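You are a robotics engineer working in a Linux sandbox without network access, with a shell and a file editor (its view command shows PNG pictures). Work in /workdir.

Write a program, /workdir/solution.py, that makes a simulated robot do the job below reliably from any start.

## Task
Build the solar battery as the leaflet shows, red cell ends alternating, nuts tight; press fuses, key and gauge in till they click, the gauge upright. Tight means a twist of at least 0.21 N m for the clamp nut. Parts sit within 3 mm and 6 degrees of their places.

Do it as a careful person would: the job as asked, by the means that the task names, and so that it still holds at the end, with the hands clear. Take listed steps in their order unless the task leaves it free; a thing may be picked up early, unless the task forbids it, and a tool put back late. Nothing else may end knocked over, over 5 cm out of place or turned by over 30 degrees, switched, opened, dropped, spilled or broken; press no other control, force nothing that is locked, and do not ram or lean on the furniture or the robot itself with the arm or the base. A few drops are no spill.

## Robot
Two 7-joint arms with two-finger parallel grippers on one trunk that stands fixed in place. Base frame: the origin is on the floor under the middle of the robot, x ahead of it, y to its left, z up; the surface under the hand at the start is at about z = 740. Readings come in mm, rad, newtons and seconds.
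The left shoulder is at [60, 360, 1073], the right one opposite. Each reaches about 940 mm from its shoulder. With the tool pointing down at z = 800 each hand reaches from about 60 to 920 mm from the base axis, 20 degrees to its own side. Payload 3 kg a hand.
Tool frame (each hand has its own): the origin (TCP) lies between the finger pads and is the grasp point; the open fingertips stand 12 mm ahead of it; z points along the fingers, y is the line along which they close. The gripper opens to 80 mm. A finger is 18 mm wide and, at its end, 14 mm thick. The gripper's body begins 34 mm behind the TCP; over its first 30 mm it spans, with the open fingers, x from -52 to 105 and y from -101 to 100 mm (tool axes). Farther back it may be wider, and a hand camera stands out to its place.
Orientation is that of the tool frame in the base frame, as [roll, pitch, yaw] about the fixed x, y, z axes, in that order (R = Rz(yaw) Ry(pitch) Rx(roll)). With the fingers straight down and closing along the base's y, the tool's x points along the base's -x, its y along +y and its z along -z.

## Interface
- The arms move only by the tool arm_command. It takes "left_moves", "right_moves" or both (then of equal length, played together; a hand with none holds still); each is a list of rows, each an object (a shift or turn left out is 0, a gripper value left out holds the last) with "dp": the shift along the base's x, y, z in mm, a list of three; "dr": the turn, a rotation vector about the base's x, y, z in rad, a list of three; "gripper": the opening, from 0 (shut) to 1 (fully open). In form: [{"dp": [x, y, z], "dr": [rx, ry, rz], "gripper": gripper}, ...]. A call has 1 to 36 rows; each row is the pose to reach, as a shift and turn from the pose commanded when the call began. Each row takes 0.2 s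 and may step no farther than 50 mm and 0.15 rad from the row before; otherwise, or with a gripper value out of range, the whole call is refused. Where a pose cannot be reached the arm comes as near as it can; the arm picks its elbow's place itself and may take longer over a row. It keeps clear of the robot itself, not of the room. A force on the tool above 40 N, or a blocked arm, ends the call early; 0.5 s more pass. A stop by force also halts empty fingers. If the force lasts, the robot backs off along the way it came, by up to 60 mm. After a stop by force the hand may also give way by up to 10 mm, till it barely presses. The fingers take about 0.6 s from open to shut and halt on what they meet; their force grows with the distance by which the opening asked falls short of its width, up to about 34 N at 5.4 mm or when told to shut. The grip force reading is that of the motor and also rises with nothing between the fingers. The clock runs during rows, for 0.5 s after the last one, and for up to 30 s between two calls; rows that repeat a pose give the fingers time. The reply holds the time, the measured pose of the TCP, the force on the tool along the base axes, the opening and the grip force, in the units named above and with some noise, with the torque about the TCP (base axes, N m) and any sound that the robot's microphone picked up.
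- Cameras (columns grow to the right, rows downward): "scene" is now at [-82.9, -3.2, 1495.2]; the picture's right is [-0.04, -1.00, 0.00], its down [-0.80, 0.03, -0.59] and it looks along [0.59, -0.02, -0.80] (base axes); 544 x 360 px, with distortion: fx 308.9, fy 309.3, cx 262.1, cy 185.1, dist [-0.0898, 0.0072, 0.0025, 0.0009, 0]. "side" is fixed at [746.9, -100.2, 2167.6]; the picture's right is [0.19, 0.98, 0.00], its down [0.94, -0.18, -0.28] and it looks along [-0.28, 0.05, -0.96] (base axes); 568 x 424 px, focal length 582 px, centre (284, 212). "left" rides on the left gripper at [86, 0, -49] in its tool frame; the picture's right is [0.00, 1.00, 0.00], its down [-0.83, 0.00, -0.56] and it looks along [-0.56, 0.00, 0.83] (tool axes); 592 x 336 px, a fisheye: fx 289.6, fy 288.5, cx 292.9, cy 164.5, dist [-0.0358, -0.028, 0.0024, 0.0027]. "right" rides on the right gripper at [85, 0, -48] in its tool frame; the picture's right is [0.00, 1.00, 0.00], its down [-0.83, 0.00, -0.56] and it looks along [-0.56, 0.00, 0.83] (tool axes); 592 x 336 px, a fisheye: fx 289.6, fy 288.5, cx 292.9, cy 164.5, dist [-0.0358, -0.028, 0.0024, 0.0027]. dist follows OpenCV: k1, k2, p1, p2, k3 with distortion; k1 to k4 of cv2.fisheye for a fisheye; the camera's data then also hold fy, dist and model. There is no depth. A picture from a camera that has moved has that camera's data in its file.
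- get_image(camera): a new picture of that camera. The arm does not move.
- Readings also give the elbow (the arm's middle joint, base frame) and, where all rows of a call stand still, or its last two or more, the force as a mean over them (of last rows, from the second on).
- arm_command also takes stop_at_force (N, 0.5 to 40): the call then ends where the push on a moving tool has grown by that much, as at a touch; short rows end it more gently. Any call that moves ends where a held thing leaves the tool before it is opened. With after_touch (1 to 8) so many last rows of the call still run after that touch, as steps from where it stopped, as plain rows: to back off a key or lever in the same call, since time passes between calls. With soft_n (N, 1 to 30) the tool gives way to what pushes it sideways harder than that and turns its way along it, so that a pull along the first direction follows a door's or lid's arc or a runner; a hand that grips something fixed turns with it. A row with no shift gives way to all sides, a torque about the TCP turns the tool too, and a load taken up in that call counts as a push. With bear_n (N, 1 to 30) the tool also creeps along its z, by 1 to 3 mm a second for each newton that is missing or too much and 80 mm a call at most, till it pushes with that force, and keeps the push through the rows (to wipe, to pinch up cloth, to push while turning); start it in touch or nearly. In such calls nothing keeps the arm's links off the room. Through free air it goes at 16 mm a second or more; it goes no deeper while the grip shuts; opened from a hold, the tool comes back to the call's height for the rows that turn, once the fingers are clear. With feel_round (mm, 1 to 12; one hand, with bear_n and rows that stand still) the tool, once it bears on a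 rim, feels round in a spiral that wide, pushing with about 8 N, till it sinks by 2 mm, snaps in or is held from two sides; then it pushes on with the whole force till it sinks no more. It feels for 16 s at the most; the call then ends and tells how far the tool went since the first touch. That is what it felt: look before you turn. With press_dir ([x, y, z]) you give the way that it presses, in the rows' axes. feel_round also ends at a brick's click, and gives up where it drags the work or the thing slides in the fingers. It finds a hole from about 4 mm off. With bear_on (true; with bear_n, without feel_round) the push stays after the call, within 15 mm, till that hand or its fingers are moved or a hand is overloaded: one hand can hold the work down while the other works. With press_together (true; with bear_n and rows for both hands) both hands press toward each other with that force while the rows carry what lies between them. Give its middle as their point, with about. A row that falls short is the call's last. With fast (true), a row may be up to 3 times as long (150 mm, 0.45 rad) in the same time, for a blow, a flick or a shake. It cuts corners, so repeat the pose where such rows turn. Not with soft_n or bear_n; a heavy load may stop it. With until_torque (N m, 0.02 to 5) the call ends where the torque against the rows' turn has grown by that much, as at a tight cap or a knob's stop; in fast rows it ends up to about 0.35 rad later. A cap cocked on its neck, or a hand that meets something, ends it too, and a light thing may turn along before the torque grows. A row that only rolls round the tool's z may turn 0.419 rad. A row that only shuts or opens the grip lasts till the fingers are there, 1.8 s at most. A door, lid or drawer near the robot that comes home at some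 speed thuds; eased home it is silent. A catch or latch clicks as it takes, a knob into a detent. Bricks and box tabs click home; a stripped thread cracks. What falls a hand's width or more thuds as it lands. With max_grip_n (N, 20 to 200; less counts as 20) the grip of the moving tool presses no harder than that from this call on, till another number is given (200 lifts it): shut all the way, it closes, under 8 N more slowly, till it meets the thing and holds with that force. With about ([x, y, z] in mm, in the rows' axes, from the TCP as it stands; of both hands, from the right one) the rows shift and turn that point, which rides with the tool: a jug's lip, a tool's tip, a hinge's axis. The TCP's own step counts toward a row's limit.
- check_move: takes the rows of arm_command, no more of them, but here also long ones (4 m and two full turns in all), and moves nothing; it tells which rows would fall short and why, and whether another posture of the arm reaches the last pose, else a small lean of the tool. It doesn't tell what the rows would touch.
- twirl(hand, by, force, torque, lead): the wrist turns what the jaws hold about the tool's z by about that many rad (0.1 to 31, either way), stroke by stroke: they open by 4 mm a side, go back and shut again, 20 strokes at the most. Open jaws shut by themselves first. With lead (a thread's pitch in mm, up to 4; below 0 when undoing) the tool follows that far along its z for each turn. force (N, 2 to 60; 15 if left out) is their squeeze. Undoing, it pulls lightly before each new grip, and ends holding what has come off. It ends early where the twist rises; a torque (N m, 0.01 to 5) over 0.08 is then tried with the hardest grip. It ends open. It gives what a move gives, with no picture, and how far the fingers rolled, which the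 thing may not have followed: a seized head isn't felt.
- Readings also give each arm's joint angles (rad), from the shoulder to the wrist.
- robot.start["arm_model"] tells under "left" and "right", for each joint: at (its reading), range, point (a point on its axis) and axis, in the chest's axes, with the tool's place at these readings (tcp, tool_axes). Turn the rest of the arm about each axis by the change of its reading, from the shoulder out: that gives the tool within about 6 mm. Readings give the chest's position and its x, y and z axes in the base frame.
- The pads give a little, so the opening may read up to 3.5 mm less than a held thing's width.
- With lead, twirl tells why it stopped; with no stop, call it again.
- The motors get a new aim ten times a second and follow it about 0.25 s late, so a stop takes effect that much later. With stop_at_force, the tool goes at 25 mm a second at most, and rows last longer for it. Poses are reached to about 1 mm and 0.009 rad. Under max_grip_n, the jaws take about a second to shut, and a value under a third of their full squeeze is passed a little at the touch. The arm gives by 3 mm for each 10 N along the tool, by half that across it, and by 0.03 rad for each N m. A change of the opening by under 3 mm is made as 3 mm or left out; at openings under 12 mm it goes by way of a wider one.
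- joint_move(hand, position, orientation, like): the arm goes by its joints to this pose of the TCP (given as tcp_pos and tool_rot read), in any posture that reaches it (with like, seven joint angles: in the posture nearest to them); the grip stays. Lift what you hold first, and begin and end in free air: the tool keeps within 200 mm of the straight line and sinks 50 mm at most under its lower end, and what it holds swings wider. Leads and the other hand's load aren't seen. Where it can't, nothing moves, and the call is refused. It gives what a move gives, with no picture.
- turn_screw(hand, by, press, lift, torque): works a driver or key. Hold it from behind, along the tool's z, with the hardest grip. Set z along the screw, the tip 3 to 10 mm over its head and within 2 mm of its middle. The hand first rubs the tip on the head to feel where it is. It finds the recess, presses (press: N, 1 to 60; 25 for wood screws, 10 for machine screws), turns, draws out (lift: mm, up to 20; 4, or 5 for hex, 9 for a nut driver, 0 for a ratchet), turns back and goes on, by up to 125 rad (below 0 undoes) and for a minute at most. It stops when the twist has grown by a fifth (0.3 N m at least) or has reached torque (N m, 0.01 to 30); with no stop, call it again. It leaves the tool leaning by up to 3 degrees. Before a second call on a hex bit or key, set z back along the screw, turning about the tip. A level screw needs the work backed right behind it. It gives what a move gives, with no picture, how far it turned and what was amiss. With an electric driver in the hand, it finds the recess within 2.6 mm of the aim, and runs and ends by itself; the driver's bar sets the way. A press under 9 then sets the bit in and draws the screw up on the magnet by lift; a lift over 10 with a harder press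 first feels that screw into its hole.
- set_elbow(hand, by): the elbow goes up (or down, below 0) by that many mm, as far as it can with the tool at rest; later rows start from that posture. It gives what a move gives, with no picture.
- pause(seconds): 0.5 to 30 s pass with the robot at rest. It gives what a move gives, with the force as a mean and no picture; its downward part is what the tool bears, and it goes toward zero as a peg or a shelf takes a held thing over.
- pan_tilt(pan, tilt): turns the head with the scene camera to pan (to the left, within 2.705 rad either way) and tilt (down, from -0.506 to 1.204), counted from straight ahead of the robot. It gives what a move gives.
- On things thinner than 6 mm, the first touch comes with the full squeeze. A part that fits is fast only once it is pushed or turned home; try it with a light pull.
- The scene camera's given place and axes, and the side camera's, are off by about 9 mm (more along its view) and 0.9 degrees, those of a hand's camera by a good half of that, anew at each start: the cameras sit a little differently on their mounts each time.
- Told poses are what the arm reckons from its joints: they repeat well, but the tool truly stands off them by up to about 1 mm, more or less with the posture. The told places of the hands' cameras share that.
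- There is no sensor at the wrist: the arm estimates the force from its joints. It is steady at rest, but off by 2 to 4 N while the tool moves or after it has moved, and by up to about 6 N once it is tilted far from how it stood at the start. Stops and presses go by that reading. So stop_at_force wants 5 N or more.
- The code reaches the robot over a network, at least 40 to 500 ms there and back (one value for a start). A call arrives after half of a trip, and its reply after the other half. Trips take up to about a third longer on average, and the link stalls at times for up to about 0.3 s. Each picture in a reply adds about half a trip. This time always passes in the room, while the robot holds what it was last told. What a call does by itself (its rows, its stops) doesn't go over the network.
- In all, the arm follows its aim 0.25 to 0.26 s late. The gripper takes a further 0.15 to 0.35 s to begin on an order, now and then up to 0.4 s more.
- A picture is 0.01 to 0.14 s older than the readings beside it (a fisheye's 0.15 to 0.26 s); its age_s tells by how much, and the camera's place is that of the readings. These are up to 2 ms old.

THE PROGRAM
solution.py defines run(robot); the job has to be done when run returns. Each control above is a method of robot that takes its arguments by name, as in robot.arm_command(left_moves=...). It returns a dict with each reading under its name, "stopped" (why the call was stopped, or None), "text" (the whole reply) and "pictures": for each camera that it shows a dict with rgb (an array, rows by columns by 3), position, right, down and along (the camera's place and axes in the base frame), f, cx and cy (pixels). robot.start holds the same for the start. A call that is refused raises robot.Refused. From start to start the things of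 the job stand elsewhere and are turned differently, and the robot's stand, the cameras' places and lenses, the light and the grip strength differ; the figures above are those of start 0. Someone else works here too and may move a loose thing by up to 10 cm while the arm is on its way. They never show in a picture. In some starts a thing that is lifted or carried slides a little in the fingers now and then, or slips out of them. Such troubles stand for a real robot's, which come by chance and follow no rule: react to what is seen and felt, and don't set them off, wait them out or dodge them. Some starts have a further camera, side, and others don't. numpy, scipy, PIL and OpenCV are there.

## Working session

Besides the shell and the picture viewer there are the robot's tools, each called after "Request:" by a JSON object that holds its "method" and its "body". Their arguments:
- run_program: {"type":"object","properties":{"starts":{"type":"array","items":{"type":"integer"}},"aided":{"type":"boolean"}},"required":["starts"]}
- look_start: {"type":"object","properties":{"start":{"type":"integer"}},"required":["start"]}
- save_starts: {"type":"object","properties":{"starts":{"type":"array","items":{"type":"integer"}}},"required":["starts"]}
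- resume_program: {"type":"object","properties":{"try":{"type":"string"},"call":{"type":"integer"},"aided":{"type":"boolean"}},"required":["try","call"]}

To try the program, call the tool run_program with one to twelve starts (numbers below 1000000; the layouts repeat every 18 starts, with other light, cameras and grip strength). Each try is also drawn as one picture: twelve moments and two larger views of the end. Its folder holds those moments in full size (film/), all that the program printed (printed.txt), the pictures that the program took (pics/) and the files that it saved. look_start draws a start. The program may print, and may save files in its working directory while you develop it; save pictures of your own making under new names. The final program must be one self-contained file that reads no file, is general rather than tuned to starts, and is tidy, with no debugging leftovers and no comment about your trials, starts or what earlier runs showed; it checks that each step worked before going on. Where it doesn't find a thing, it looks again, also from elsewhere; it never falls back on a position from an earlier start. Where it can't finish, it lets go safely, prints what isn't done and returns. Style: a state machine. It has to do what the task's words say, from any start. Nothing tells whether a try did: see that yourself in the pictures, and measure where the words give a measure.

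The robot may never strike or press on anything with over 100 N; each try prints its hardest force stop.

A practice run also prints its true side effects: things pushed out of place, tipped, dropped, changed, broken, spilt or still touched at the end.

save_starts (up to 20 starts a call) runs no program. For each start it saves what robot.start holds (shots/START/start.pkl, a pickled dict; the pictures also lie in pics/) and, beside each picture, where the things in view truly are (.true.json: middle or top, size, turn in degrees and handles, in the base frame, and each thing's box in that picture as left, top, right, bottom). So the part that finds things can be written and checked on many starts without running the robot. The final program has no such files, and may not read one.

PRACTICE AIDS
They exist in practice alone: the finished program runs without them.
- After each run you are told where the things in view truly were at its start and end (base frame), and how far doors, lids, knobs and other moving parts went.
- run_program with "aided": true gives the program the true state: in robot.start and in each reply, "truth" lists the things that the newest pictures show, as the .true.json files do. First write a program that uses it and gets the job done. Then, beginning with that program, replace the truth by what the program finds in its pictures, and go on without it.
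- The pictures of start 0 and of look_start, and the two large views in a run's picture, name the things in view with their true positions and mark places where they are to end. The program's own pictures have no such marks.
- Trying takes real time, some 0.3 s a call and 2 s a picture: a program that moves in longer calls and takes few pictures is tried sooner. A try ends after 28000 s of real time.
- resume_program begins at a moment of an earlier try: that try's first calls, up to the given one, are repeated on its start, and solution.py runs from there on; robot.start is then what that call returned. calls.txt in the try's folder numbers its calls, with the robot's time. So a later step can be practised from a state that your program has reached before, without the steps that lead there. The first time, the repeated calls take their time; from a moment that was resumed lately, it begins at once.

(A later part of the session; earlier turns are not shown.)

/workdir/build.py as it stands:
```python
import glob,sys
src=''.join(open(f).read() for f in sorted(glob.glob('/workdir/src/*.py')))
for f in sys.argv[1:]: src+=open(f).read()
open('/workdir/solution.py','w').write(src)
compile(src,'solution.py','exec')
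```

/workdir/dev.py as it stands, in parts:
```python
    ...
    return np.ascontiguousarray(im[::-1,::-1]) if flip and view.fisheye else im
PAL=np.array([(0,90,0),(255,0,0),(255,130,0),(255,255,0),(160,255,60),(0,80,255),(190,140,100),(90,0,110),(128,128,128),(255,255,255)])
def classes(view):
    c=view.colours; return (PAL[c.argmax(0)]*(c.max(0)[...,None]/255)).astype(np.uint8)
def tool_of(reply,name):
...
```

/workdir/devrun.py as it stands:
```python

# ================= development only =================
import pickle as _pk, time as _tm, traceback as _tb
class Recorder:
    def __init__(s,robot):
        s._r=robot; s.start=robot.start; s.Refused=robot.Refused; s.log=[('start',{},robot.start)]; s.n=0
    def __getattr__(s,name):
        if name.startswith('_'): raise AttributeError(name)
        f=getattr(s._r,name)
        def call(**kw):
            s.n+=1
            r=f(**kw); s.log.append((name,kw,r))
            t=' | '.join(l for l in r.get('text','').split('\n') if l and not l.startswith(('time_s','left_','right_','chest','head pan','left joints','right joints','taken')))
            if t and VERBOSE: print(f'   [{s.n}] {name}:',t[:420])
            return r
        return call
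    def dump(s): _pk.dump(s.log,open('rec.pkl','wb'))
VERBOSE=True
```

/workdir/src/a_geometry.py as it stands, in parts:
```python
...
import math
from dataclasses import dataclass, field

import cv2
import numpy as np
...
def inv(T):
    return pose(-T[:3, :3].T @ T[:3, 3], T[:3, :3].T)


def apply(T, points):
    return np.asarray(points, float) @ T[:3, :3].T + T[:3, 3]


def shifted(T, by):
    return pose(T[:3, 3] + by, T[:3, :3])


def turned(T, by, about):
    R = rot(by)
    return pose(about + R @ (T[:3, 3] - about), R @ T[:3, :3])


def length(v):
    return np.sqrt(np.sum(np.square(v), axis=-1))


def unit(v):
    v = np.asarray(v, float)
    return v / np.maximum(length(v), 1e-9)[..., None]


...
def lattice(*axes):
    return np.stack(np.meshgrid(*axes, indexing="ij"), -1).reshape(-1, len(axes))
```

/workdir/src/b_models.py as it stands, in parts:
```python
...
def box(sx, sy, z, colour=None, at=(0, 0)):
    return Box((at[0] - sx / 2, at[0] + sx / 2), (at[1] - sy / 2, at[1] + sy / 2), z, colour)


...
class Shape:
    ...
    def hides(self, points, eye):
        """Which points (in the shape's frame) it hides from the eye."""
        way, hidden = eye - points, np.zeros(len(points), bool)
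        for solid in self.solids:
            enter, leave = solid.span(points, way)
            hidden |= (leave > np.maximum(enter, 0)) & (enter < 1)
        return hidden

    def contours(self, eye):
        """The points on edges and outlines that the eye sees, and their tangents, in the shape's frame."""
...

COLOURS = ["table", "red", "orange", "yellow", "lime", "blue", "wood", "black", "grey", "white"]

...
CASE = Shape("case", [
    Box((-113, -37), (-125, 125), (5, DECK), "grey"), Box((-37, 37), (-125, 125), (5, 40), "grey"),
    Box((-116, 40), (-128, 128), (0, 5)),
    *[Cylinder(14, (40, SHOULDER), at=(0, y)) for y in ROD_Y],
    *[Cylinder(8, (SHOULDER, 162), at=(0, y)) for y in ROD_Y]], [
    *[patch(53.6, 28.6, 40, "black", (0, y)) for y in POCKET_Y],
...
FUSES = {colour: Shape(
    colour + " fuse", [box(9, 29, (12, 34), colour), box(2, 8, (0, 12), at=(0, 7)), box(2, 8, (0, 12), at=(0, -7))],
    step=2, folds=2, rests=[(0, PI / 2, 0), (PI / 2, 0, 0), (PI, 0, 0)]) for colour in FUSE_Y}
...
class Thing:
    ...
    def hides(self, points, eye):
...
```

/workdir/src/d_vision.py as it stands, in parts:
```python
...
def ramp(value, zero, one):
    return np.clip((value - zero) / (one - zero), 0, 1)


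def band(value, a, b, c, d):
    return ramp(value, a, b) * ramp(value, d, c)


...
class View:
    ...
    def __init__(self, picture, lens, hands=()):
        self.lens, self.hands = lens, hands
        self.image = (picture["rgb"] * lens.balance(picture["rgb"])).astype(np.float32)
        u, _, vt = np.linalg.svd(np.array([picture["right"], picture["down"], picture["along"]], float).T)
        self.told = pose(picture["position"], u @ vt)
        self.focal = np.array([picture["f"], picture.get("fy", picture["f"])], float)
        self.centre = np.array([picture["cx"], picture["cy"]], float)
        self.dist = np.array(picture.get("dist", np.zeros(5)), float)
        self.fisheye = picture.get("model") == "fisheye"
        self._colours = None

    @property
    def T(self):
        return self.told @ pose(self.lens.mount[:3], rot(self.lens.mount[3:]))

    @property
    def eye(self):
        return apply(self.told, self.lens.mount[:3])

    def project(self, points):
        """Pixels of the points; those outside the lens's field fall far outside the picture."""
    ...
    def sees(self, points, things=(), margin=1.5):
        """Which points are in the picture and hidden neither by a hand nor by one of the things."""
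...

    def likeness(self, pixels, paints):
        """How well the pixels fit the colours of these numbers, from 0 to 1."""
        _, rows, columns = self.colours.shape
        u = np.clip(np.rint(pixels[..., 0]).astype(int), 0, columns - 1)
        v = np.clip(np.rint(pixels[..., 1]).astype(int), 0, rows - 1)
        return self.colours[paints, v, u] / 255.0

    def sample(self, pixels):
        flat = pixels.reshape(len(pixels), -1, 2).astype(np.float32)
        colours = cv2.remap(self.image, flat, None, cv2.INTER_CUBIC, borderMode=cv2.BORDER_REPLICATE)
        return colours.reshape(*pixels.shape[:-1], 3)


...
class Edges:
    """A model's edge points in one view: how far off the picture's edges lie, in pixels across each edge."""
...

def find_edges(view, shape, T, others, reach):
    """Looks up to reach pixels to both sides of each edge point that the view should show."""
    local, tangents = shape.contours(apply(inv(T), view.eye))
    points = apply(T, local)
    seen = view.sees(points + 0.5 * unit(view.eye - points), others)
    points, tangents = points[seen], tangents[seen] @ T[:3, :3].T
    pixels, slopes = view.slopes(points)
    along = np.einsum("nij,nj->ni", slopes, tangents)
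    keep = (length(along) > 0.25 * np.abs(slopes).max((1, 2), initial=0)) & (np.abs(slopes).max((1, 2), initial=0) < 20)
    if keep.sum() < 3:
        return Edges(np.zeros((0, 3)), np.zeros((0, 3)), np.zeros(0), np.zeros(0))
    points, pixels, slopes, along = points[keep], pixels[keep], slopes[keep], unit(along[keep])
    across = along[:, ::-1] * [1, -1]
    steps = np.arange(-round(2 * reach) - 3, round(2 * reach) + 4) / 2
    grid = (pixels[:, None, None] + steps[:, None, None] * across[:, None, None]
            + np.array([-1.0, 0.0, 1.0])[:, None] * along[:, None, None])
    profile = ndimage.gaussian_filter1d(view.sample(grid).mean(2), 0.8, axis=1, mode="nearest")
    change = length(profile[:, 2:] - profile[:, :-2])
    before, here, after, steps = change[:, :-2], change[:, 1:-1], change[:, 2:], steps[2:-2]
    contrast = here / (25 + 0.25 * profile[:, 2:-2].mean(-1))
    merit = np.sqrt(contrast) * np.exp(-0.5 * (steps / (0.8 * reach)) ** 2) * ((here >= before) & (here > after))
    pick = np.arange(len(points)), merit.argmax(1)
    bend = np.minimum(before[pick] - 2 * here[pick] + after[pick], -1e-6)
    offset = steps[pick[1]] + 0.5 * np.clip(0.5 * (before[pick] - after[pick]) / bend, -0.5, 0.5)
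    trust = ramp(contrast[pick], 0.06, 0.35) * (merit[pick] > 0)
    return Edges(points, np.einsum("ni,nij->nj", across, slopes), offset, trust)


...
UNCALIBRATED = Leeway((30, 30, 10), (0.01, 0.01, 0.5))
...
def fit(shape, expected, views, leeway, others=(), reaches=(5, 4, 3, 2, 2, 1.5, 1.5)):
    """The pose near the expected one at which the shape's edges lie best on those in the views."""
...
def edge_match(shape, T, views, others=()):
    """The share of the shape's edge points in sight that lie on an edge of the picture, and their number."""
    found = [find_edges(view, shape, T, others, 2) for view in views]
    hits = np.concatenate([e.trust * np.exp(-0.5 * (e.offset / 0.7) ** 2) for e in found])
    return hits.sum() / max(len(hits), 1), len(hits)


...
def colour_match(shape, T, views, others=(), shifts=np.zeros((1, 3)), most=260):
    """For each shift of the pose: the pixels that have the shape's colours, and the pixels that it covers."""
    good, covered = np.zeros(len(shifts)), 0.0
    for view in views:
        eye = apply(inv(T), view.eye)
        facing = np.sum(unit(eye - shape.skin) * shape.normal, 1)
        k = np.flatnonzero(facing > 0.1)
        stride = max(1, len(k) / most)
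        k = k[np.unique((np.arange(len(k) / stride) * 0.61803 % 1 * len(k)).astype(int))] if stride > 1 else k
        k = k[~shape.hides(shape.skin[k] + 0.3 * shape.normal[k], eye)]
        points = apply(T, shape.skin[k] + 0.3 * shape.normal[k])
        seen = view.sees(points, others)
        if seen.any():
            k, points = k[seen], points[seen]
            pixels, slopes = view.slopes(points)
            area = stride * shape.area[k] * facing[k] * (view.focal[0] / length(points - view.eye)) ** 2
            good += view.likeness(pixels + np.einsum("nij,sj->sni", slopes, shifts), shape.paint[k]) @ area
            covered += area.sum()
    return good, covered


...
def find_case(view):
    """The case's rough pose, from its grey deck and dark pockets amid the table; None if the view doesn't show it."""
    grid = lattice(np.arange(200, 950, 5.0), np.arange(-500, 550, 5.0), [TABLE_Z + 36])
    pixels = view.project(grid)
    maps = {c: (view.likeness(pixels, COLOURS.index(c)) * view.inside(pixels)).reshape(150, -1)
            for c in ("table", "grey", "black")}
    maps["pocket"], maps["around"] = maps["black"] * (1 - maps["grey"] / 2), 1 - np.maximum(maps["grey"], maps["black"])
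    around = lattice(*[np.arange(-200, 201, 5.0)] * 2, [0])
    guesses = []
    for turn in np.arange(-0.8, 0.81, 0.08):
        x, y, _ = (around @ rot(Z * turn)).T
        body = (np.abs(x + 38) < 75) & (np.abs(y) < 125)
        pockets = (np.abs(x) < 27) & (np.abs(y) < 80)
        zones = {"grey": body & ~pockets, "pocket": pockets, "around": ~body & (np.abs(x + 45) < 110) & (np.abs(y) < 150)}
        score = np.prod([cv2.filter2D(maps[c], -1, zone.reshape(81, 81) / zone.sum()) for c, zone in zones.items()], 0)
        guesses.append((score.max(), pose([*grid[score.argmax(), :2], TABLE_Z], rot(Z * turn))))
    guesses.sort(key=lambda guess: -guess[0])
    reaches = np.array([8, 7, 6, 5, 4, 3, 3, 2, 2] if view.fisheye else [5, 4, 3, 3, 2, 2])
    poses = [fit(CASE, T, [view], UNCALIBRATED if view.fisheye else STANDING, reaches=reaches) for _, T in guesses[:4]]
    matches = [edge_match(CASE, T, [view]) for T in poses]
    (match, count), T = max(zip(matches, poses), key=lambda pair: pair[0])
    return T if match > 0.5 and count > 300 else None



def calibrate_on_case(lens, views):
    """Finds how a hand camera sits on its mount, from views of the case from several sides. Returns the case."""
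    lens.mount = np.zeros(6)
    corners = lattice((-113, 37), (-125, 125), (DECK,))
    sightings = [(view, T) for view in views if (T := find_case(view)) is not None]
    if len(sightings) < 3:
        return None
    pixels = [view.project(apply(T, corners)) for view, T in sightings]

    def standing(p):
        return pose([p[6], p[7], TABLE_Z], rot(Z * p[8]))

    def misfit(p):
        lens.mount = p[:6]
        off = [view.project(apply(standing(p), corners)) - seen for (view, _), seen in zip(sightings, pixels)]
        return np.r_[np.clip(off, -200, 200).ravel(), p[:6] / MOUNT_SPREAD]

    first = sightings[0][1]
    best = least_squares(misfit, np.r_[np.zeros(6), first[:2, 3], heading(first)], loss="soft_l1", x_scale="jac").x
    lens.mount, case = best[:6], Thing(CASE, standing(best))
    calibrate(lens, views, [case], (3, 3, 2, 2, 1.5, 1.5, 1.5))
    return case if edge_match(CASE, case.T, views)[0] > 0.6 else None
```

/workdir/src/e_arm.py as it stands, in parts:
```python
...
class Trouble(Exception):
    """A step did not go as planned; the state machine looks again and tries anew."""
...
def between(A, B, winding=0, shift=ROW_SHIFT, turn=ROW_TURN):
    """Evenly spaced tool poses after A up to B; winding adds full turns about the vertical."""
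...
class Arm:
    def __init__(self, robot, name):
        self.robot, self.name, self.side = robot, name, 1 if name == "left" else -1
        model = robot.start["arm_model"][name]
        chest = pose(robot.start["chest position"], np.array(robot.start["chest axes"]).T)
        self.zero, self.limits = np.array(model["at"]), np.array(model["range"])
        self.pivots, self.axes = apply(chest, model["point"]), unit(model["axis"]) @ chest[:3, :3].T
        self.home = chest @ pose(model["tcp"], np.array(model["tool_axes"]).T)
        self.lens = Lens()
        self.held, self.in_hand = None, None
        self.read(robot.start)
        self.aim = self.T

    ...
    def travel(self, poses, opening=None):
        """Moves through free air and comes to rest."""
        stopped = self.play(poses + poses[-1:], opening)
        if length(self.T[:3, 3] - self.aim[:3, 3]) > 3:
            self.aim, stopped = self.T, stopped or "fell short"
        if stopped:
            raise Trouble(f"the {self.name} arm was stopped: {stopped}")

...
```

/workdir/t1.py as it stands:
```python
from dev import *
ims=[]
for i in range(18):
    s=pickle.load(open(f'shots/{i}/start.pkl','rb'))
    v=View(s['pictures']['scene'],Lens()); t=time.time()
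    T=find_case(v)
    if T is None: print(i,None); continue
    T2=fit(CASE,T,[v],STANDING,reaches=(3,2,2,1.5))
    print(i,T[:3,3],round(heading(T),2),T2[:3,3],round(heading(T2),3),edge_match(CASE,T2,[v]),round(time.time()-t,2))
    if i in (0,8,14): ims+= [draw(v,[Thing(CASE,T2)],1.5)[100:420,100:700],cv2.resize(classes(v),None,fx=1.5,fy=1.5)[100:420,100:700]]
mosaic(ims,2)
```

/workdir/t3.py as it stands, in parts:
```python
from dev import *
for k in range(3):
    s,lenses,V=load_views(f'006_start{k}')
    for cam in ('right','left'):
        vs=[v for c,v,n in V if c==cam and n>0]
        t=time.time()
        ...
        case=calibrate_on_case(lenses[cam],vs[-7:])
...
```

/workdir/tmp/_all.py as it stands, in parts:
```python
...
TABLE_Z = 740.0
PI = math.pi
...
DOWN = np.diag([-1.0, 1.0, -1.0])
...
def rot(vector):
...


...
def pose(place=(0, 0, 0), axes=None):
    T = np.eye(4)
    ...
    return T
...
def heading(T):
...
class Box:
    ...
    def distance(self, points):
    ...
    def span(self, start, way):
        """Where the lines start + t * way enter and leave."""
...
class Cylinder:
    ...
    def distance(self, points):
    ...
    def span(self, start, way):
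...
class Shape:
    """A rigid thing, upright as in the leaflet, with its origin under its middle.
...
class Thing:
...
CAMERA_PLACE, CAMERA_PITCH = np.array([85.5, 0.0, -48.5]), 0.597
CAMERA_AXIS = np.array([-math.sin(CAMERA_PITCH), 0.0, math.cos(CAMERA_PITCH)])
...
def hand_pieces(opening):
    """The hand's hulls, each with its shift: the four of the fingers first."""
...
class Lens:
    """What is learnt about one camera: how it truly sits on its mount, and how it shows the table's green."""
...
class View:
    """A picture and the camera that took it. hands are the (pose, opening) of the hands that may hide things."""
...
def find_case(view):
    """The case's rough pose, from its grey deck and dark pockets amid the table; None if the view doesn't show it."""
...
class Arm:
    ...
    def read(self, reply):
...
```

View /workdir/tmp/a.png

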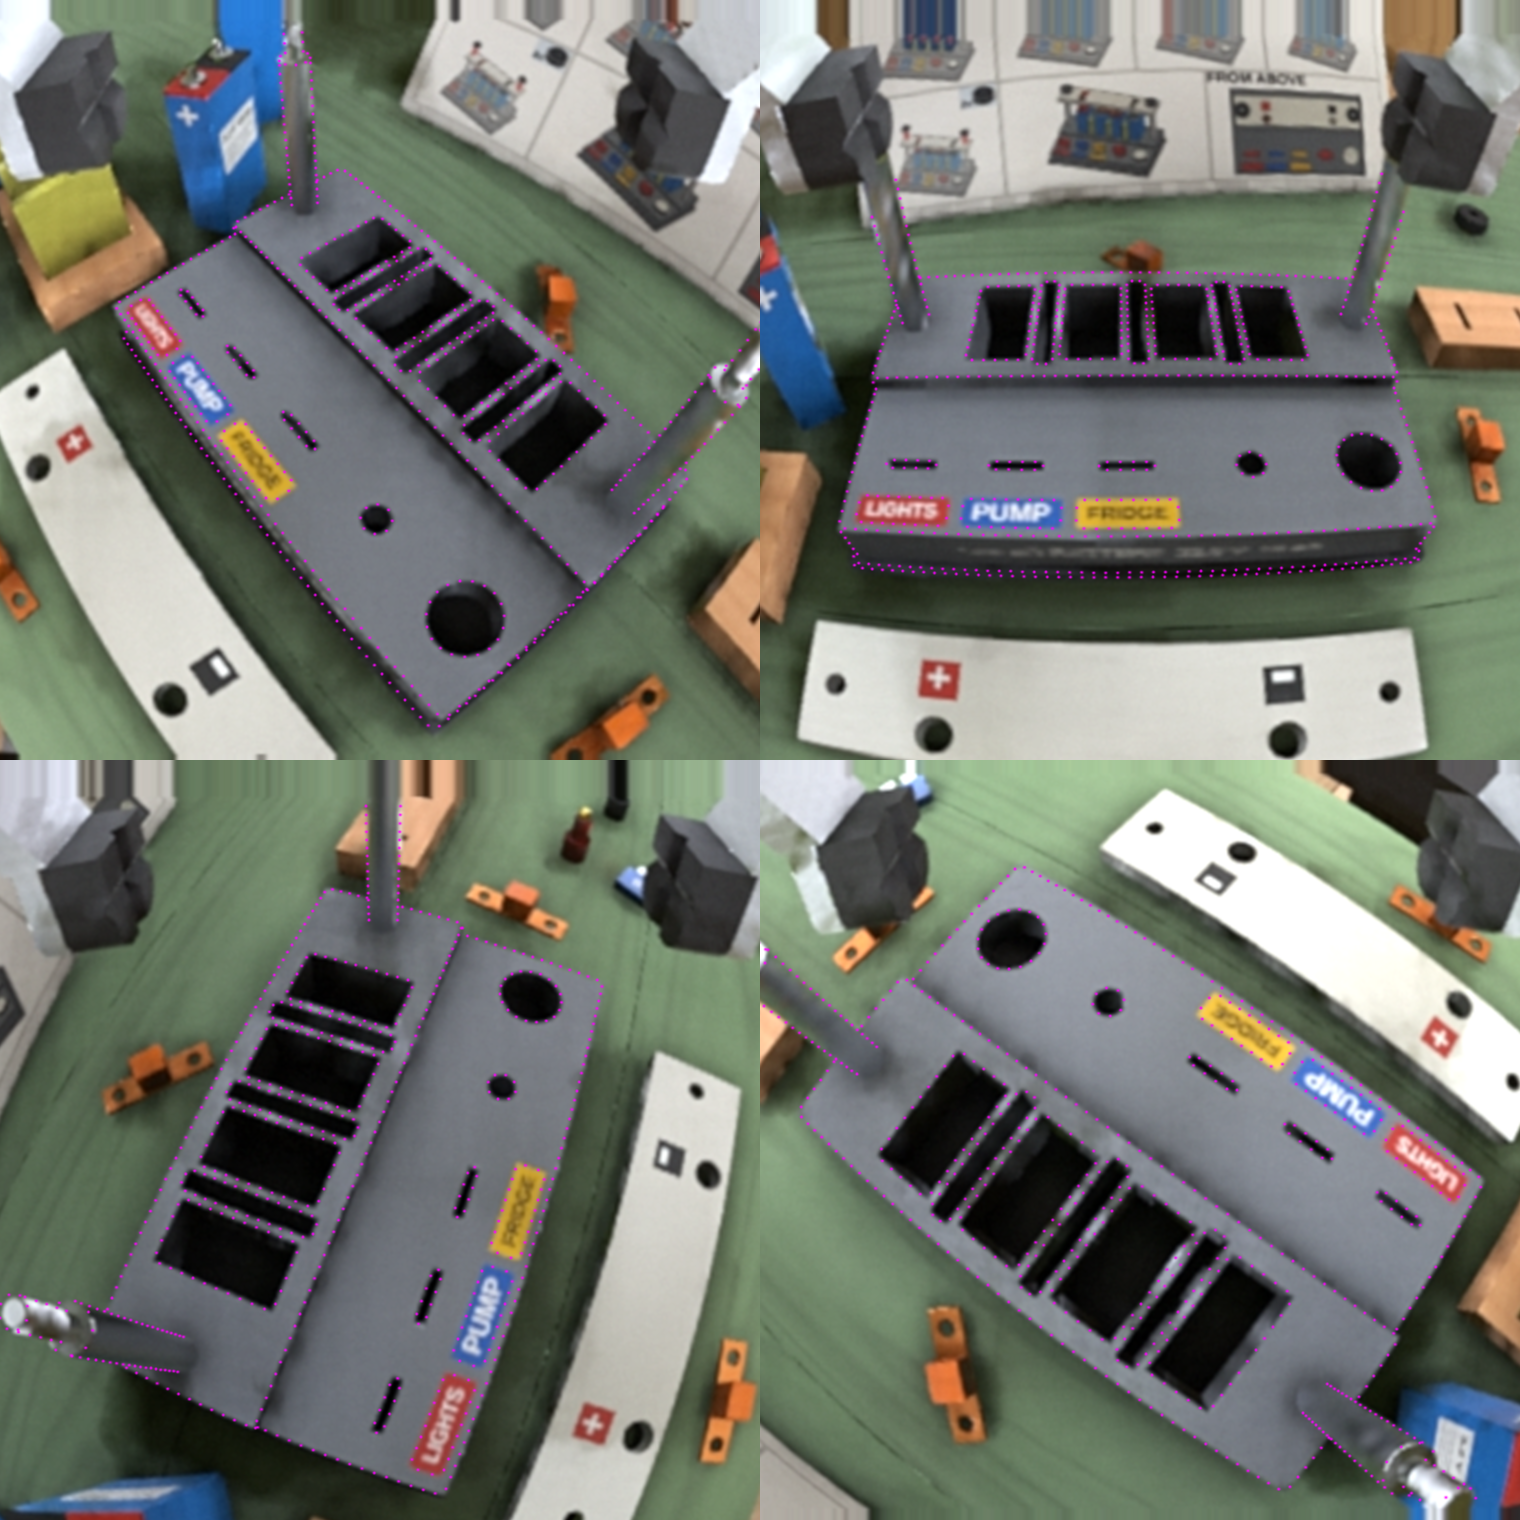

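```bash
cd /workdir && python3 - <<'EOF'
p='src/d_vision.py'; s=open(p).read()
s=s.replace('''        self._colours = None

''','''
''')
old=s[s.index("    @property\n    def colours(self):"):s.index("    def likeness(self")]
new='''    @cached_property
    def colours(self):
        """For each pixel, how well it fits each of COLOURS, from 0 to 255."""
        rgb = cv2.GaussianBlur(self.image, (0, 0), 0.7)
        hue = (cv2.cvtColor(rgb, cv2.COLOR_RGB2HSV)[..., 0] + 60) % 360 - 60
        value = rgb.max(-1)
        depth = (value - rgb.min(-1)) / (value + 10)
        green = (rgb[..., 1] - (rgb[..., 0] + rgb[..., 2]) / 2) / (value + 10)
        plain = ramp(depth, 0.3, 0.2) * ramp(green, 0.11, 0.06)
        fits = {"table": band(hue, 68, 82, 165, 185) * ramp(green, 0.06, 0.11),
                "red": band(hue, -35, -22, 9, 15) * ramp(depth, 0.22, 0.36),
                "orange": band(hue, 9, 15, 36, 44) * ramp(depth, 0.4, 0.54),
                "yellow": band(hue, 32, 39, 54, 60) * ramp(depth, 0.38, 0.52),
                "lime": band(hue, 47, 54, 72, 82) * ramp(depth, 0.3, 0.42),
                "blue": band(hue, 180, 195, 240, 255) * ramp(depth, 0.26, 0.4),
                "wood": band(hue, 8, 15, 38, 48) * band(depth, 0.18, 0.28, 0.58, 0.7),
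                "black": plain * ramp(value, 95, 70),
                "grey": plain * band(value, 25, 45, 150, 185),
                "white": plain * ramp(value, 95, 135),
                "metal": plain * ramp(value, 45, 75)}
        return (255 * np.stack([fits[colour] for colour in COLOURS])).astype(np.uint8)

    @cached_property
    def ridges(self):
        """For each pixel, the edges near it: a complex number whose angle is twice that of their normal."""
        rgb = cv2.GaussianBlur(self.image, (0, 0), 0.7)
        rise = cv2.Sobel(rgb, -1, 1, 0, scale=0.125) + 1j * cv2.Sobel(rgb, -1, 0, 1, scale=0.125)
        doubled = np.sum(rise ** 2, -1) / (25 + 0.25 * rgb.mean(-1)) ** 2
        doubled *= ramp(np.sqrt(np.abs(doubled)), 0.05, 0.3) / (np.abs(doubled) + 1e-9)
        return ndimage.gaussian_filter(doubled, 1.0).astype(np.complex64)

    def index(self, pixels):
        rows, columns = self.image.shape[:2]
        nearest = np.rint(pixels).astype(int)
        return np.clip(nearest[..., 1], 0, rows - 1), np.clip(nearest[..., 0], 0, columns - 1)

'''
s=s.replace(old,new)
old=s[s.index("        _, rows, columns = self.colours.shape"):s.index("    def sample(self")]
s=s.replace(old,"        return self.colours[(paints, *self.index(pixels))] / 255.0\n\n")
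old=s[s.index("def find_edges("):s.index("    steps = np.arange(-round")]
new='''def edge_points(view, shape, T, others):
    """The shape's edge points that the view should show, with their pixels, slopes and directions in the picture."""
    local, tangents = shape.contours(apply(inv(T), view.eye))
    points = apply(T, local)
    seen = view.sees(points + 0.5 * unit(view.eye - points), others)
    points, tangents = points[seen], tangents[seen] @ T[:3, :3].T
    pixels, slopes = view.slopes(points)
    along, scale = np.einsum("nij,nj->ni", slopes, tangents), np.abs(slopes).max((1, 2), initial=0)
    keep = (length(along) > 0.25 * scale) & (scale < 20)
    return points[keep], pixels[keep], slopes[keep], unit(along[keep])


def ridge_match(shape, T, views, others, shifts, most=300):
    """For each shift of the pose, how well the shape's edges lie near like edges of the pictures."""
    total, count = np.zeros(len(shifts)), 1
    for view in views:
        points, pixels, slopes, along = edge_points(view, shape, T, others)
        k = thinned(np.arange(len(points)), most)
        near = view.ridges[view.index(pixels[k] + np.einsum("nij,sj->sni", slopes[k], shifts))]
        total, count = total - (near @ (along[k] @ [1, -1j]) ** 2).real, count + len(k)
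    return total / count


def thinned(items, most):
    if len(items) <= most:
        return items
    return items[np.unique((np.arange(most) * 0.61803 % 1 * len(items)).astype(int))]


def snapped(shape, T, views, others, shifts, turns):
    """The best by its edges among the pose's shifts and turns about the vertical."""
    poses = [turned(T, Z * turn, apply(T, shape.middle)) for turn in turns]
    scores = np.array([ridge_match(shape, P, views, others, shifts) for P in poses])
    turn, shift = np.unravel_index(scores.argmax(), scores.shape)
    return shifted(poses[turn], shifts[shift])


def find_edges(view, shape, T, others, reach):
    """Looks up to reach pixels to both sides of each edge point that the view should show."""
    points, pixels, slopes, along = edge_points(view, shape, T, others)
    if len(points) < 3:
        return Edges(np.zeros((0, 3)), np.zeros((0, 3)), np.zeros(0), np.zeros(0))
    across = along[:, ::-1] * [1, -1]
'''
s=s.replace(old,new)
old=s[s.index("        k = np.flatnonzero(facing > 0.1)"):s.index("        k = k[~shape.hides(shape.skin[k]")]
s=s.replace(old,'''        k = thinned(np.flatnonzero(facing > 0.1), most)
        stride = np.sum(facing > 0.1) / max(len(k), 1)
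''')
old=s[s.index("    guesses.sort(key=lambda guess"):s.index("def calibrate_on_case")]
new='''    T = max(guesses, key=lambda guess: guess[0])[1]
    shifts = lattice(*[np.arange(-24, 25, 3.0)] * 2, np.arange(-18, 19, 6.0))
    T = snapped(CASE, T, [view], (), shifts, np.arange(-0.2, 0.21, 0.025))
    T = fit(CASE, T, [view], UNCALIBRATED, reaches=(3, 3, 2, 2, 2))
    match, count = edge_match(CASE, T, [view])
    return T if match > 0.45 and count > 300 else None


'''
s=s.replace(old,new)
open(p,'w').write(s)
p='src/a_geometry.py'; s=open(p).read()
s=s.replace("from dataclasses import dataclass, field\n","from dataclasses import dataclass, field\nfrom functools import cached_property\n")
open(p,'w').write(s)
p='src/b_models.py'; s=open(p).read()
s=s.replace('"grey", "white"]','"grey", "white", "metal"]')
s=s.replace('''[box(9, 29, (12, 34), colour), box(2, 8, (0, 12), at=(0, 7)), box(2, 8, (0, 12), at=(0, -7))]''','''[box(9, 29, (12, 34), colour), *[box(2, 8, (0, 12), "metal", (0, y)) for y in (-7, 7)]]''')
open(p,'w').write(s)
EOF
sed -i 's/(255,255,255)\])/(255,255,255),(0,255,255)])/; s/c=view.colours; return/c=view.colours[:10]; return/' dev.py
python3 t3.py; python3 t1.py
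```

```text
[np.float64(0.81), np.float64(0.73), np.float64(0.49), np.float64(0.75), np.float64(0.75), np.float64(0.81), np.float64(0.81)]
0 right [  5.41   0.22 -14.35  -3.56   0.05  -4.71] [520.69  -0.5  739.84] 0.0004 (np.float64(0.7209816065884839), 6230) 13.535420656204224
    [[-0.03  0.34 -1.31 -0.16 -0.04  0.15 -0.1 ]
 [ 0.3   0.32 -0.57 -0.21  0.02 -0.19 -0.04]
 [-0.41 -0.11  1.46 -0.38  0.06  0.02 -0.27]]
[np.float64(0.81), np.float64(0.74), np.float64(0.6), np.float64(0.65), np.float64(0.53), np.float64(0.77), np.float64(0.75)]
0 left [ 4.1  -0.49  9.86  9.2  -7.13  6.8 ] [520.05  -0.04 740.14] -0.0028 (np.float64(0.6875954581540047), 5680) 12.996862649917603
    [[ 0.06  0.   -0.52  0.08 -0.11 -0.1   0.02]
 [ 0.02  0.1   0.18  0.06  0.1  -0.02  0.  ]
 [-0.15 -0.21  0.09 -0.24  0.2  -0.17  0.22]]
[np.float64(0.73), np.float64(0.74), np.float64(0.76), np.float64(0.7), np.float64(0.72), np.float64(0.76), np.float64(0.56)]
1 right [ -1.05  -1.47  -7.21 -12.58   4.17  10.69] [620.48  -1.25 739.1 ] -0.0008 (np.float64(0.7329596214981005), 5740) 12.844915628433228
    [[-0.07  0.18 -1.32  0.03 -0.25  0.17 -0.04]
 [ 0.01  0.21 -1.16 -0.09  0.04  0.19  0.04]
 [-0.14 -0.32  1.75  0.07 -0.41  0.01  0.23]]
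[np.float64(0.88), np.float64(0.83), np.float64(0.76), np.float64(0.79), np.float64(0.8), np.float64(0.87), np.float64(0.83)]
1 left [-0.31  0.26  2.13  7.64 -8.63  0.54] [620.78   0.09 739.31] 0.0011 (np.float64(0.8076443147836091), 5507) 12.262224435806274
    [[ 0.01  0.2  -0.68 -0.05 -0.32 -0.1   0.02]
 [ 0.23 -0.36  0.91 -0.08 -0.19  0.08  0.17]
 [ 0.02 -0.41  1.14 -0.04  0.09  0.25  0.25]]
[np.float64(0.86), np.float64(0.76), np.float64(0.73), np.float64(0.78), np.float64(0.81), np.float64(0.87), np.float64(0.87)]
2 right [  4.08   0.56  -5.8   -6.73   5.21 -11.71] [569.11 -48.84 739.84] 0.0032 (np.float64(0.7278409997498781), 5673) 12.271299839019775
    [[-0.05  0.19 -1.81  0.08 -0.05 -0.01 -0.08]
 [ 0.48 -0.03 -1.24 -0.06 -0.38  0.31  0.17]
 [-0.22 -0.31  2.8   0.02 -0.17 -0.88 -0.28]]
[np.float64(0.87), np.float64(0.76), np.float64(0.79), np.float64(0.77), np.float64(0.81), np.float64(0.88), np.float64(0.85)]
2 left [ 2.81 -0.49 -0.16  7.29  0.73 -6.62] [570.44 -49.54 738.92] 0.0047 (np.float64(0.767801050663099), 5570) 12.6670663356781
    [[-0.04 -0.13 -0.91  0.34 -0.62  0.   -0.11]
 [-0.15  0.44  1.37 -0.37 -0.27  0.09  0.03]
 [-0.26 -0.09  2.27  0.18  0.03  0.4   0.29]]
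0 [516.48   7.88 736.87] 0.03 [516.5    7.88 736.88] 0.034 (np.float64(0.7869936382078354), 775) 0.88
1 [606.09  14.45 759.84] 0.01 [606.17  14.29 759.84] 0.005 (np.float64(0.7268880707271651), 776) 0.9
2 [574.69 -43.3  736.99] 0.03 [574.67 -43.25 737.  ] 0.03 (np.float64(0.8047998887468053), 793) 0.9
3 [555.91 111.5  749.1 ] 0.01 [555.87 111.72 749.11] 0.006 (np.float64(0.7351099476961319), 803) 0.9
4 [621.42 150.4  754.18] -0.01 [621.52 150.25 754.17] -0.007 (np.float64(0.7486604151724381), 806) 0.99
5 [566.61 149.76 749.91] -0.0 [566.62 149.67 749.9 ] -0.004 (np.float64(0.8104995672348373), 805) 0.97
6 [576.09   9.21 750.98] 0.0 [576.06   9.19 750.98] 0.003 (np.float64(0.7938075646937255), 776) 0.95
7 [521.85  -9.3  743.74] -0.0 [521.88  -9.17 743.74] -0.003 (np.float64(0.7515886869065704), 775) 0.96
8 [560.27 161.18 755.56] -0.01 [560.4  161.3  755.56] -0.008 (np.float64(0.7857553018482238), 806) 0.89
9 [516.5  -15.2  746.72] 0.0 [516.37 -15.21 746.73] 0.003 (np.float64(0.7843494011987261), 775) 0.91
10 [621.74 134.9  740.47] -0.01 [621.73 134.99 740.47] -0.014 (np.float64(0.7467497631926153), 806) 0.89
11 [531.59 126.58 739.95] -0.01 [531.65 126.49 739.95] -0.011 (np.float64(0.7596832599315204), 806) 0.94
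12 [608.44 -57.63 746.42] 0.0 [608.5  -57.92 746.42] 0.003 (np.float64(0.7797868412910032), 794) 0.9
13 [517.82 -11.86 732.61] 0.01 [517.84 -11.91 732.62] 0.014 (np.float64(0.7856737063117653), 775) 0.93
14 [611.21  98.14 729.69] 0.02 [611.25  98.14 729.7 ] 0.023 (np.float64(0.7791643517963067), 802) 0.93
15 [527.53 -46.24 738.92] 0.0 [527.58 -46.33 738.92] -0.0 (np.float64(0.813228689118313), 792) 0.95
16 [670.99  59.07 730.89] 0.01 [671.17  59.46 730.89] 0.006 (np.float64(0.7563609944812086), 795) 0.93
17 [518.55  10.   722.92] 0.0 [518.57   9.96 722.92] 0.003 (np.float64(0.7912118190488199), 775) 0.96
```

```bash
cd /workdir && cat > src/f_room.py <<'EOF'


# ---------------------------------------------------------------- what stands on the table

FAR = 25.0
FINGER_MARGIN, BODY_MARGIN = 1.0, 5.0


def within(points, low, high, margin=FAR):
    return points[np.all((points > low - margin) & (points < high + margin), 1)]


def hand_gaps(T, opening, thing):
    """How far a hand's fingers and its body stay from a thing, up to FAR."""
    into_tool = inv(T) @ thing.T
    points, into_thing, shape = apply(into_tool, thing.shape.hull), inv(into_tool), thing.shape
    middle, gaps = apply(into_tool, shape.middle), []
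    for hull, shift in hand_pieces(opening):
        gap = FAR
        if hull.distance(middle - shift) < shape.radius + FAR:
            gap = hull.distance(within(points - shift, hull.low, hull.high)).min(initial=gap)
            gap = shape.distance(within(apply(into_thing, hull.wire + shift), shape.low, shape.high)).min(initial=gap)
        gaps.append(gap)
    return min(gaps[:4]), min(gaps[4:])


def hands_gaps(A, opening_a, B, opening_b):
    """How far the fingers of two hands stay from each other, and how far all their other pieces, up to FAR."""
    gaps = np.full((2, 10, 10), FAR)
    for gap, (P, p, Q, q) in zip(gaps, ((A, opening_a, B, opening_b), (B, opening_b, A, opening_a))):
        for i, (hull, shift) in enumerate(hand_pieces(p)):
            points = apply(inv(Q) @ P, hull.wire + shift)
            for j, (other, offset) in enumerate(hand_pieces(q)):
                gap[i, j] = other.distance(within(points - offset, other.low, other.high)).min(initial=FAR)
    return gaps[:, :4, :4].min(), min(gaps[:, 4:].min(), gaps[:, :, 4:].min())


def things_gap(a, b):
    if length(a.middle - b.middle) > a.shape.radius + b.shape.radius + FAR:
        return FAR
    return min(q.shape.distance(within(apply(inv(q.T) @ p.T, p.shape.hull), q.shape.low, q.shape.high)).min(initial=FAR)
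               for p, q in ((a, b), (b, a)))


def spare(gaps):
    """The room that is left beyond the margins; below 0 a pose is too tight."""
    return min(gaps[0] - FINGER_MARGIN, gaps[1] - BODY_MARGIN)


def lowest(T, opening):
    """The heights of the lowest points of a hand's fingers and body."""
    heights = [apply(T, hull.corners + shift)[:, 2].min() for hull, shift in hand_pieces(opening)]
    return min(heights[:4]), min(heights[4:])


def clearance(T, opening, things):
    """The spare room of a hand amid the things and over the table."""
    least = spare(np.array(lowest(T, opening)) - TABLE_Z)
    for thing in things:
        if least < -8:
            break
        least = min(least, spare(hand_gaps(T, opening, thing)))
    return min(least, FAR - BODY_MARGIN)


def top_of(thing):
    return apply(thing.T, thing.shape.hull)[:, 2].max()


def foot_of(thing):
    return apply(thing.T, thing.shape.hull)[:, 2].min()


def level_at(point, things):
    """The height of whatever is under a point."""
    level = TABLE_Z
    for thing in things:
        start, way = apply(inv(thing.T), [*point[:2], 2000]), -thing.T[2, :3]
        for solid in thing.shape.solids:
            enter, leave = solid.span(start, way)
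            if leave > enter:
                level = max(level, 2000 - enter)
    return level
EOF
cat > src/h_motion.py <<'EOF'


# ---------------------------------------------------------------- moving and looking

CRUISE_Z = TABLE_Z + 180


def camera_pose(target, distance, yaw, lean):
    """The tool pose whose camera looks at the target, leaning that far from straight down."""
    axes = rot(Z * yaw) @ rot(Y * (CAMERA_PITCH - lean)) @ DOWN
    return pose(target - axes @ (distance * CAMERA_AXIS + CAMERA_PLACE), axes)


class Mover:
    """Both arms amid the known things."""

    def __init__(self, robot):
        self.robot = robot
        self.arms = [Arm(robot, "right"), Arm(robot, "left")]
        self.things = []

    def other(self, arm):
        return self.arms[arm is self.arms[0]]

    def around(self, *excepted):
        """The things that stand somewhere, but for these."""
        held = [arm.held for arm in self.arms]
        return [thing for thing in self.things if thing not in excepted and thing not in held]

    def room_for(self, arm, T, opening):
        """The spare room of the hand, with what it holds, at a pose."""
        things, other = self.around(), self.other(arm)
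        least = clearance(T, opening, things)
        if arm.held:
            carried = Thing(arm.held.shape, T @ arm.in_hand)
            least = min([least] + [things_gap(carried, thing) for thing in things])
        if length(T[:3, 3] - other.T[:3, 3]) < 550:
            least = min(least, spare(hands_gaps(T, opening, other.T, other.opening)))
        return least

    def cruising(self, arm, T, extra):
        """The pose raised, if need be, till the hand and what it holds pass over all but the leaflet."""
        low = min(lowest(T, arm.opening))
        if arm.held:
            low = min(low, foot_of(Thing(arm.held.shape, T @ arm.in_hand)))
        return shifted(T, Z * max(0.0, CRUISE_Z + extra - low))

    def route(self, arm, goal, opening):
        """The poses up, across and down to the goal; None if no way is clear and in reach."""
        room_there = self.room_for(arm, goal, opening)
        needed = min(10, self.room_for(arm, arm.aim, arm.opening) - 2, room_there - 2)
        for extra, back in ((0, 0), (50, 0), (50, 120), (120, 0), (120, 200)) if room_there >= 0 else ():
            over_here, over_there = self.cruising(arm, arm.aim, extra), self.cruising(arm, goal, extra)
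            stops = [over_here, over_there, goal]
            if back:
                stops[1:1] = [shifted(over_here, -X * back), shifted(over_there, -X * back)]
            poses, joints, at = [], arm.joints, arm.aim
            for stop in stops:
                course = arm.course(joints, at, stop)
                if course is None:
                    break
                if length(stop[:3] - at[:3]).max() > 1e-6:
                    poses += between(at, stop, course[0]) + [stop] * (stop is not goal and length(stop[:3, 3] - at[:3, 3]) > 60)
                joints, at = course[1], stop
            else:
                if all(self.room_for(arm, T, opening if T[2, 3] > arm.aim[2, 3] else arm.opening) >= needed for T in poses):
                    return poses or [goal]
        return None

    def go(self, arm, goals, opening=None):
        """Goes to the first of the goals to which there is a way. Tells whether there was one."""
        self.make_way(arm)
        for goal in goals:
            poses = self.route(arm, goal, arm.opening if opening is None else opening)
            if poses:
                arm.travel(poses, opening)
                arm.parked = False
                return True
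        return False

    def make_way(self, arm):
        other = self.other(arm)
        if not other.parked and not other.held:
            self.park(other)

    def park(self, arm):
        aside = arm.side * max(330, arm.side * self.case.T[1, 3] + 480)
        for x, z, yaw in itertools.product((420, 520), (1080, 1000), (0, -0.8 * arm.side)):
            poses = self.route(arm, pose([x, aside, z], rot(Z * yaw) @ DOWN), arm.opening)
            if poses:
                arm.travel(poses)
                arm.parked = True
                return
        raise Trouble(f"the {arm.name} arm finds no way aside")

    def look(self, arm):
        picture = self.robot.get_image(camera=arm.name)["pictures"][arm.name]
        return View(picture, arm.lens, [(a.T, a.opening) for a in self.arms])

    def look_at(self, arm, target, distance, yaws, leans):
        """A view of the target from the first pose that can be had, or None."""
        goals = [camera_pose(target, distance, yaw, lean) for yaw in yaws for lean in leans]
        return self.look(arm) if self.go(arm, goals) else None
EOF
python3 - <<'EOF'
p='/workdir/src/e_arm.py'; s=open(p).read()
s=s.replace("        self.held, self.in_hand = None, None\n","        self.held, self.in_hand, self.parked = None, None, False\n")
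open(p,'w').write(s)
EOF
cat > ex2.py <<'EOF'
def run(robot):
    robot=Recorder(robot)
    try:
        m=Mover(robot)
        T=find_case(View(robot.start['pictures']['scene'],Lens())); T=pose([*T[:2,3],TABLE_Z],rot(Z*heading(T)))
        m.case=Thing(CASE,T)
        m.things=[m.case,Thing(Shape('x',[box(300,600,(0,4),'white')],step=10),T@pose([225,0,130],rot(-Y*PI/3)))]
        for a in m.arms:
            s=a.side
            for x,y in [(-200,400),(-40,400),(130,400),(130,140),(-40,140),(-200,140)]:
                t=_tm.process_time()
                v=m.look_at(a,apply(T,[x,s*y,0]),300,(0,-0.5*s,0.5*s),(0.15,0.35,0.55,0.75))
                if v is None: print('no view',a.name,x,y)
            for d,yaw,lean in [(290,0.9,0.55),(290,0,0.7),(270,-1.2,0.35),(250,-2.5,0.2)]:
                v=m.look_at(a,apply(T,[-40,0,35]),d,(s*yaw,s*yaw*0.8,s*yaw*0.6),(lean,lean+0.2,lean-0.2))
                if v is None: print('no view',a.name,d,yaw)
        m.park(a)
        print('cpu',_tm.process_time())
        robot.get_image(camera='scene')
    finally:
        robot.dump()
EOF
python3 build.py devrun.py ex2.py
```

```text
(no output)
```

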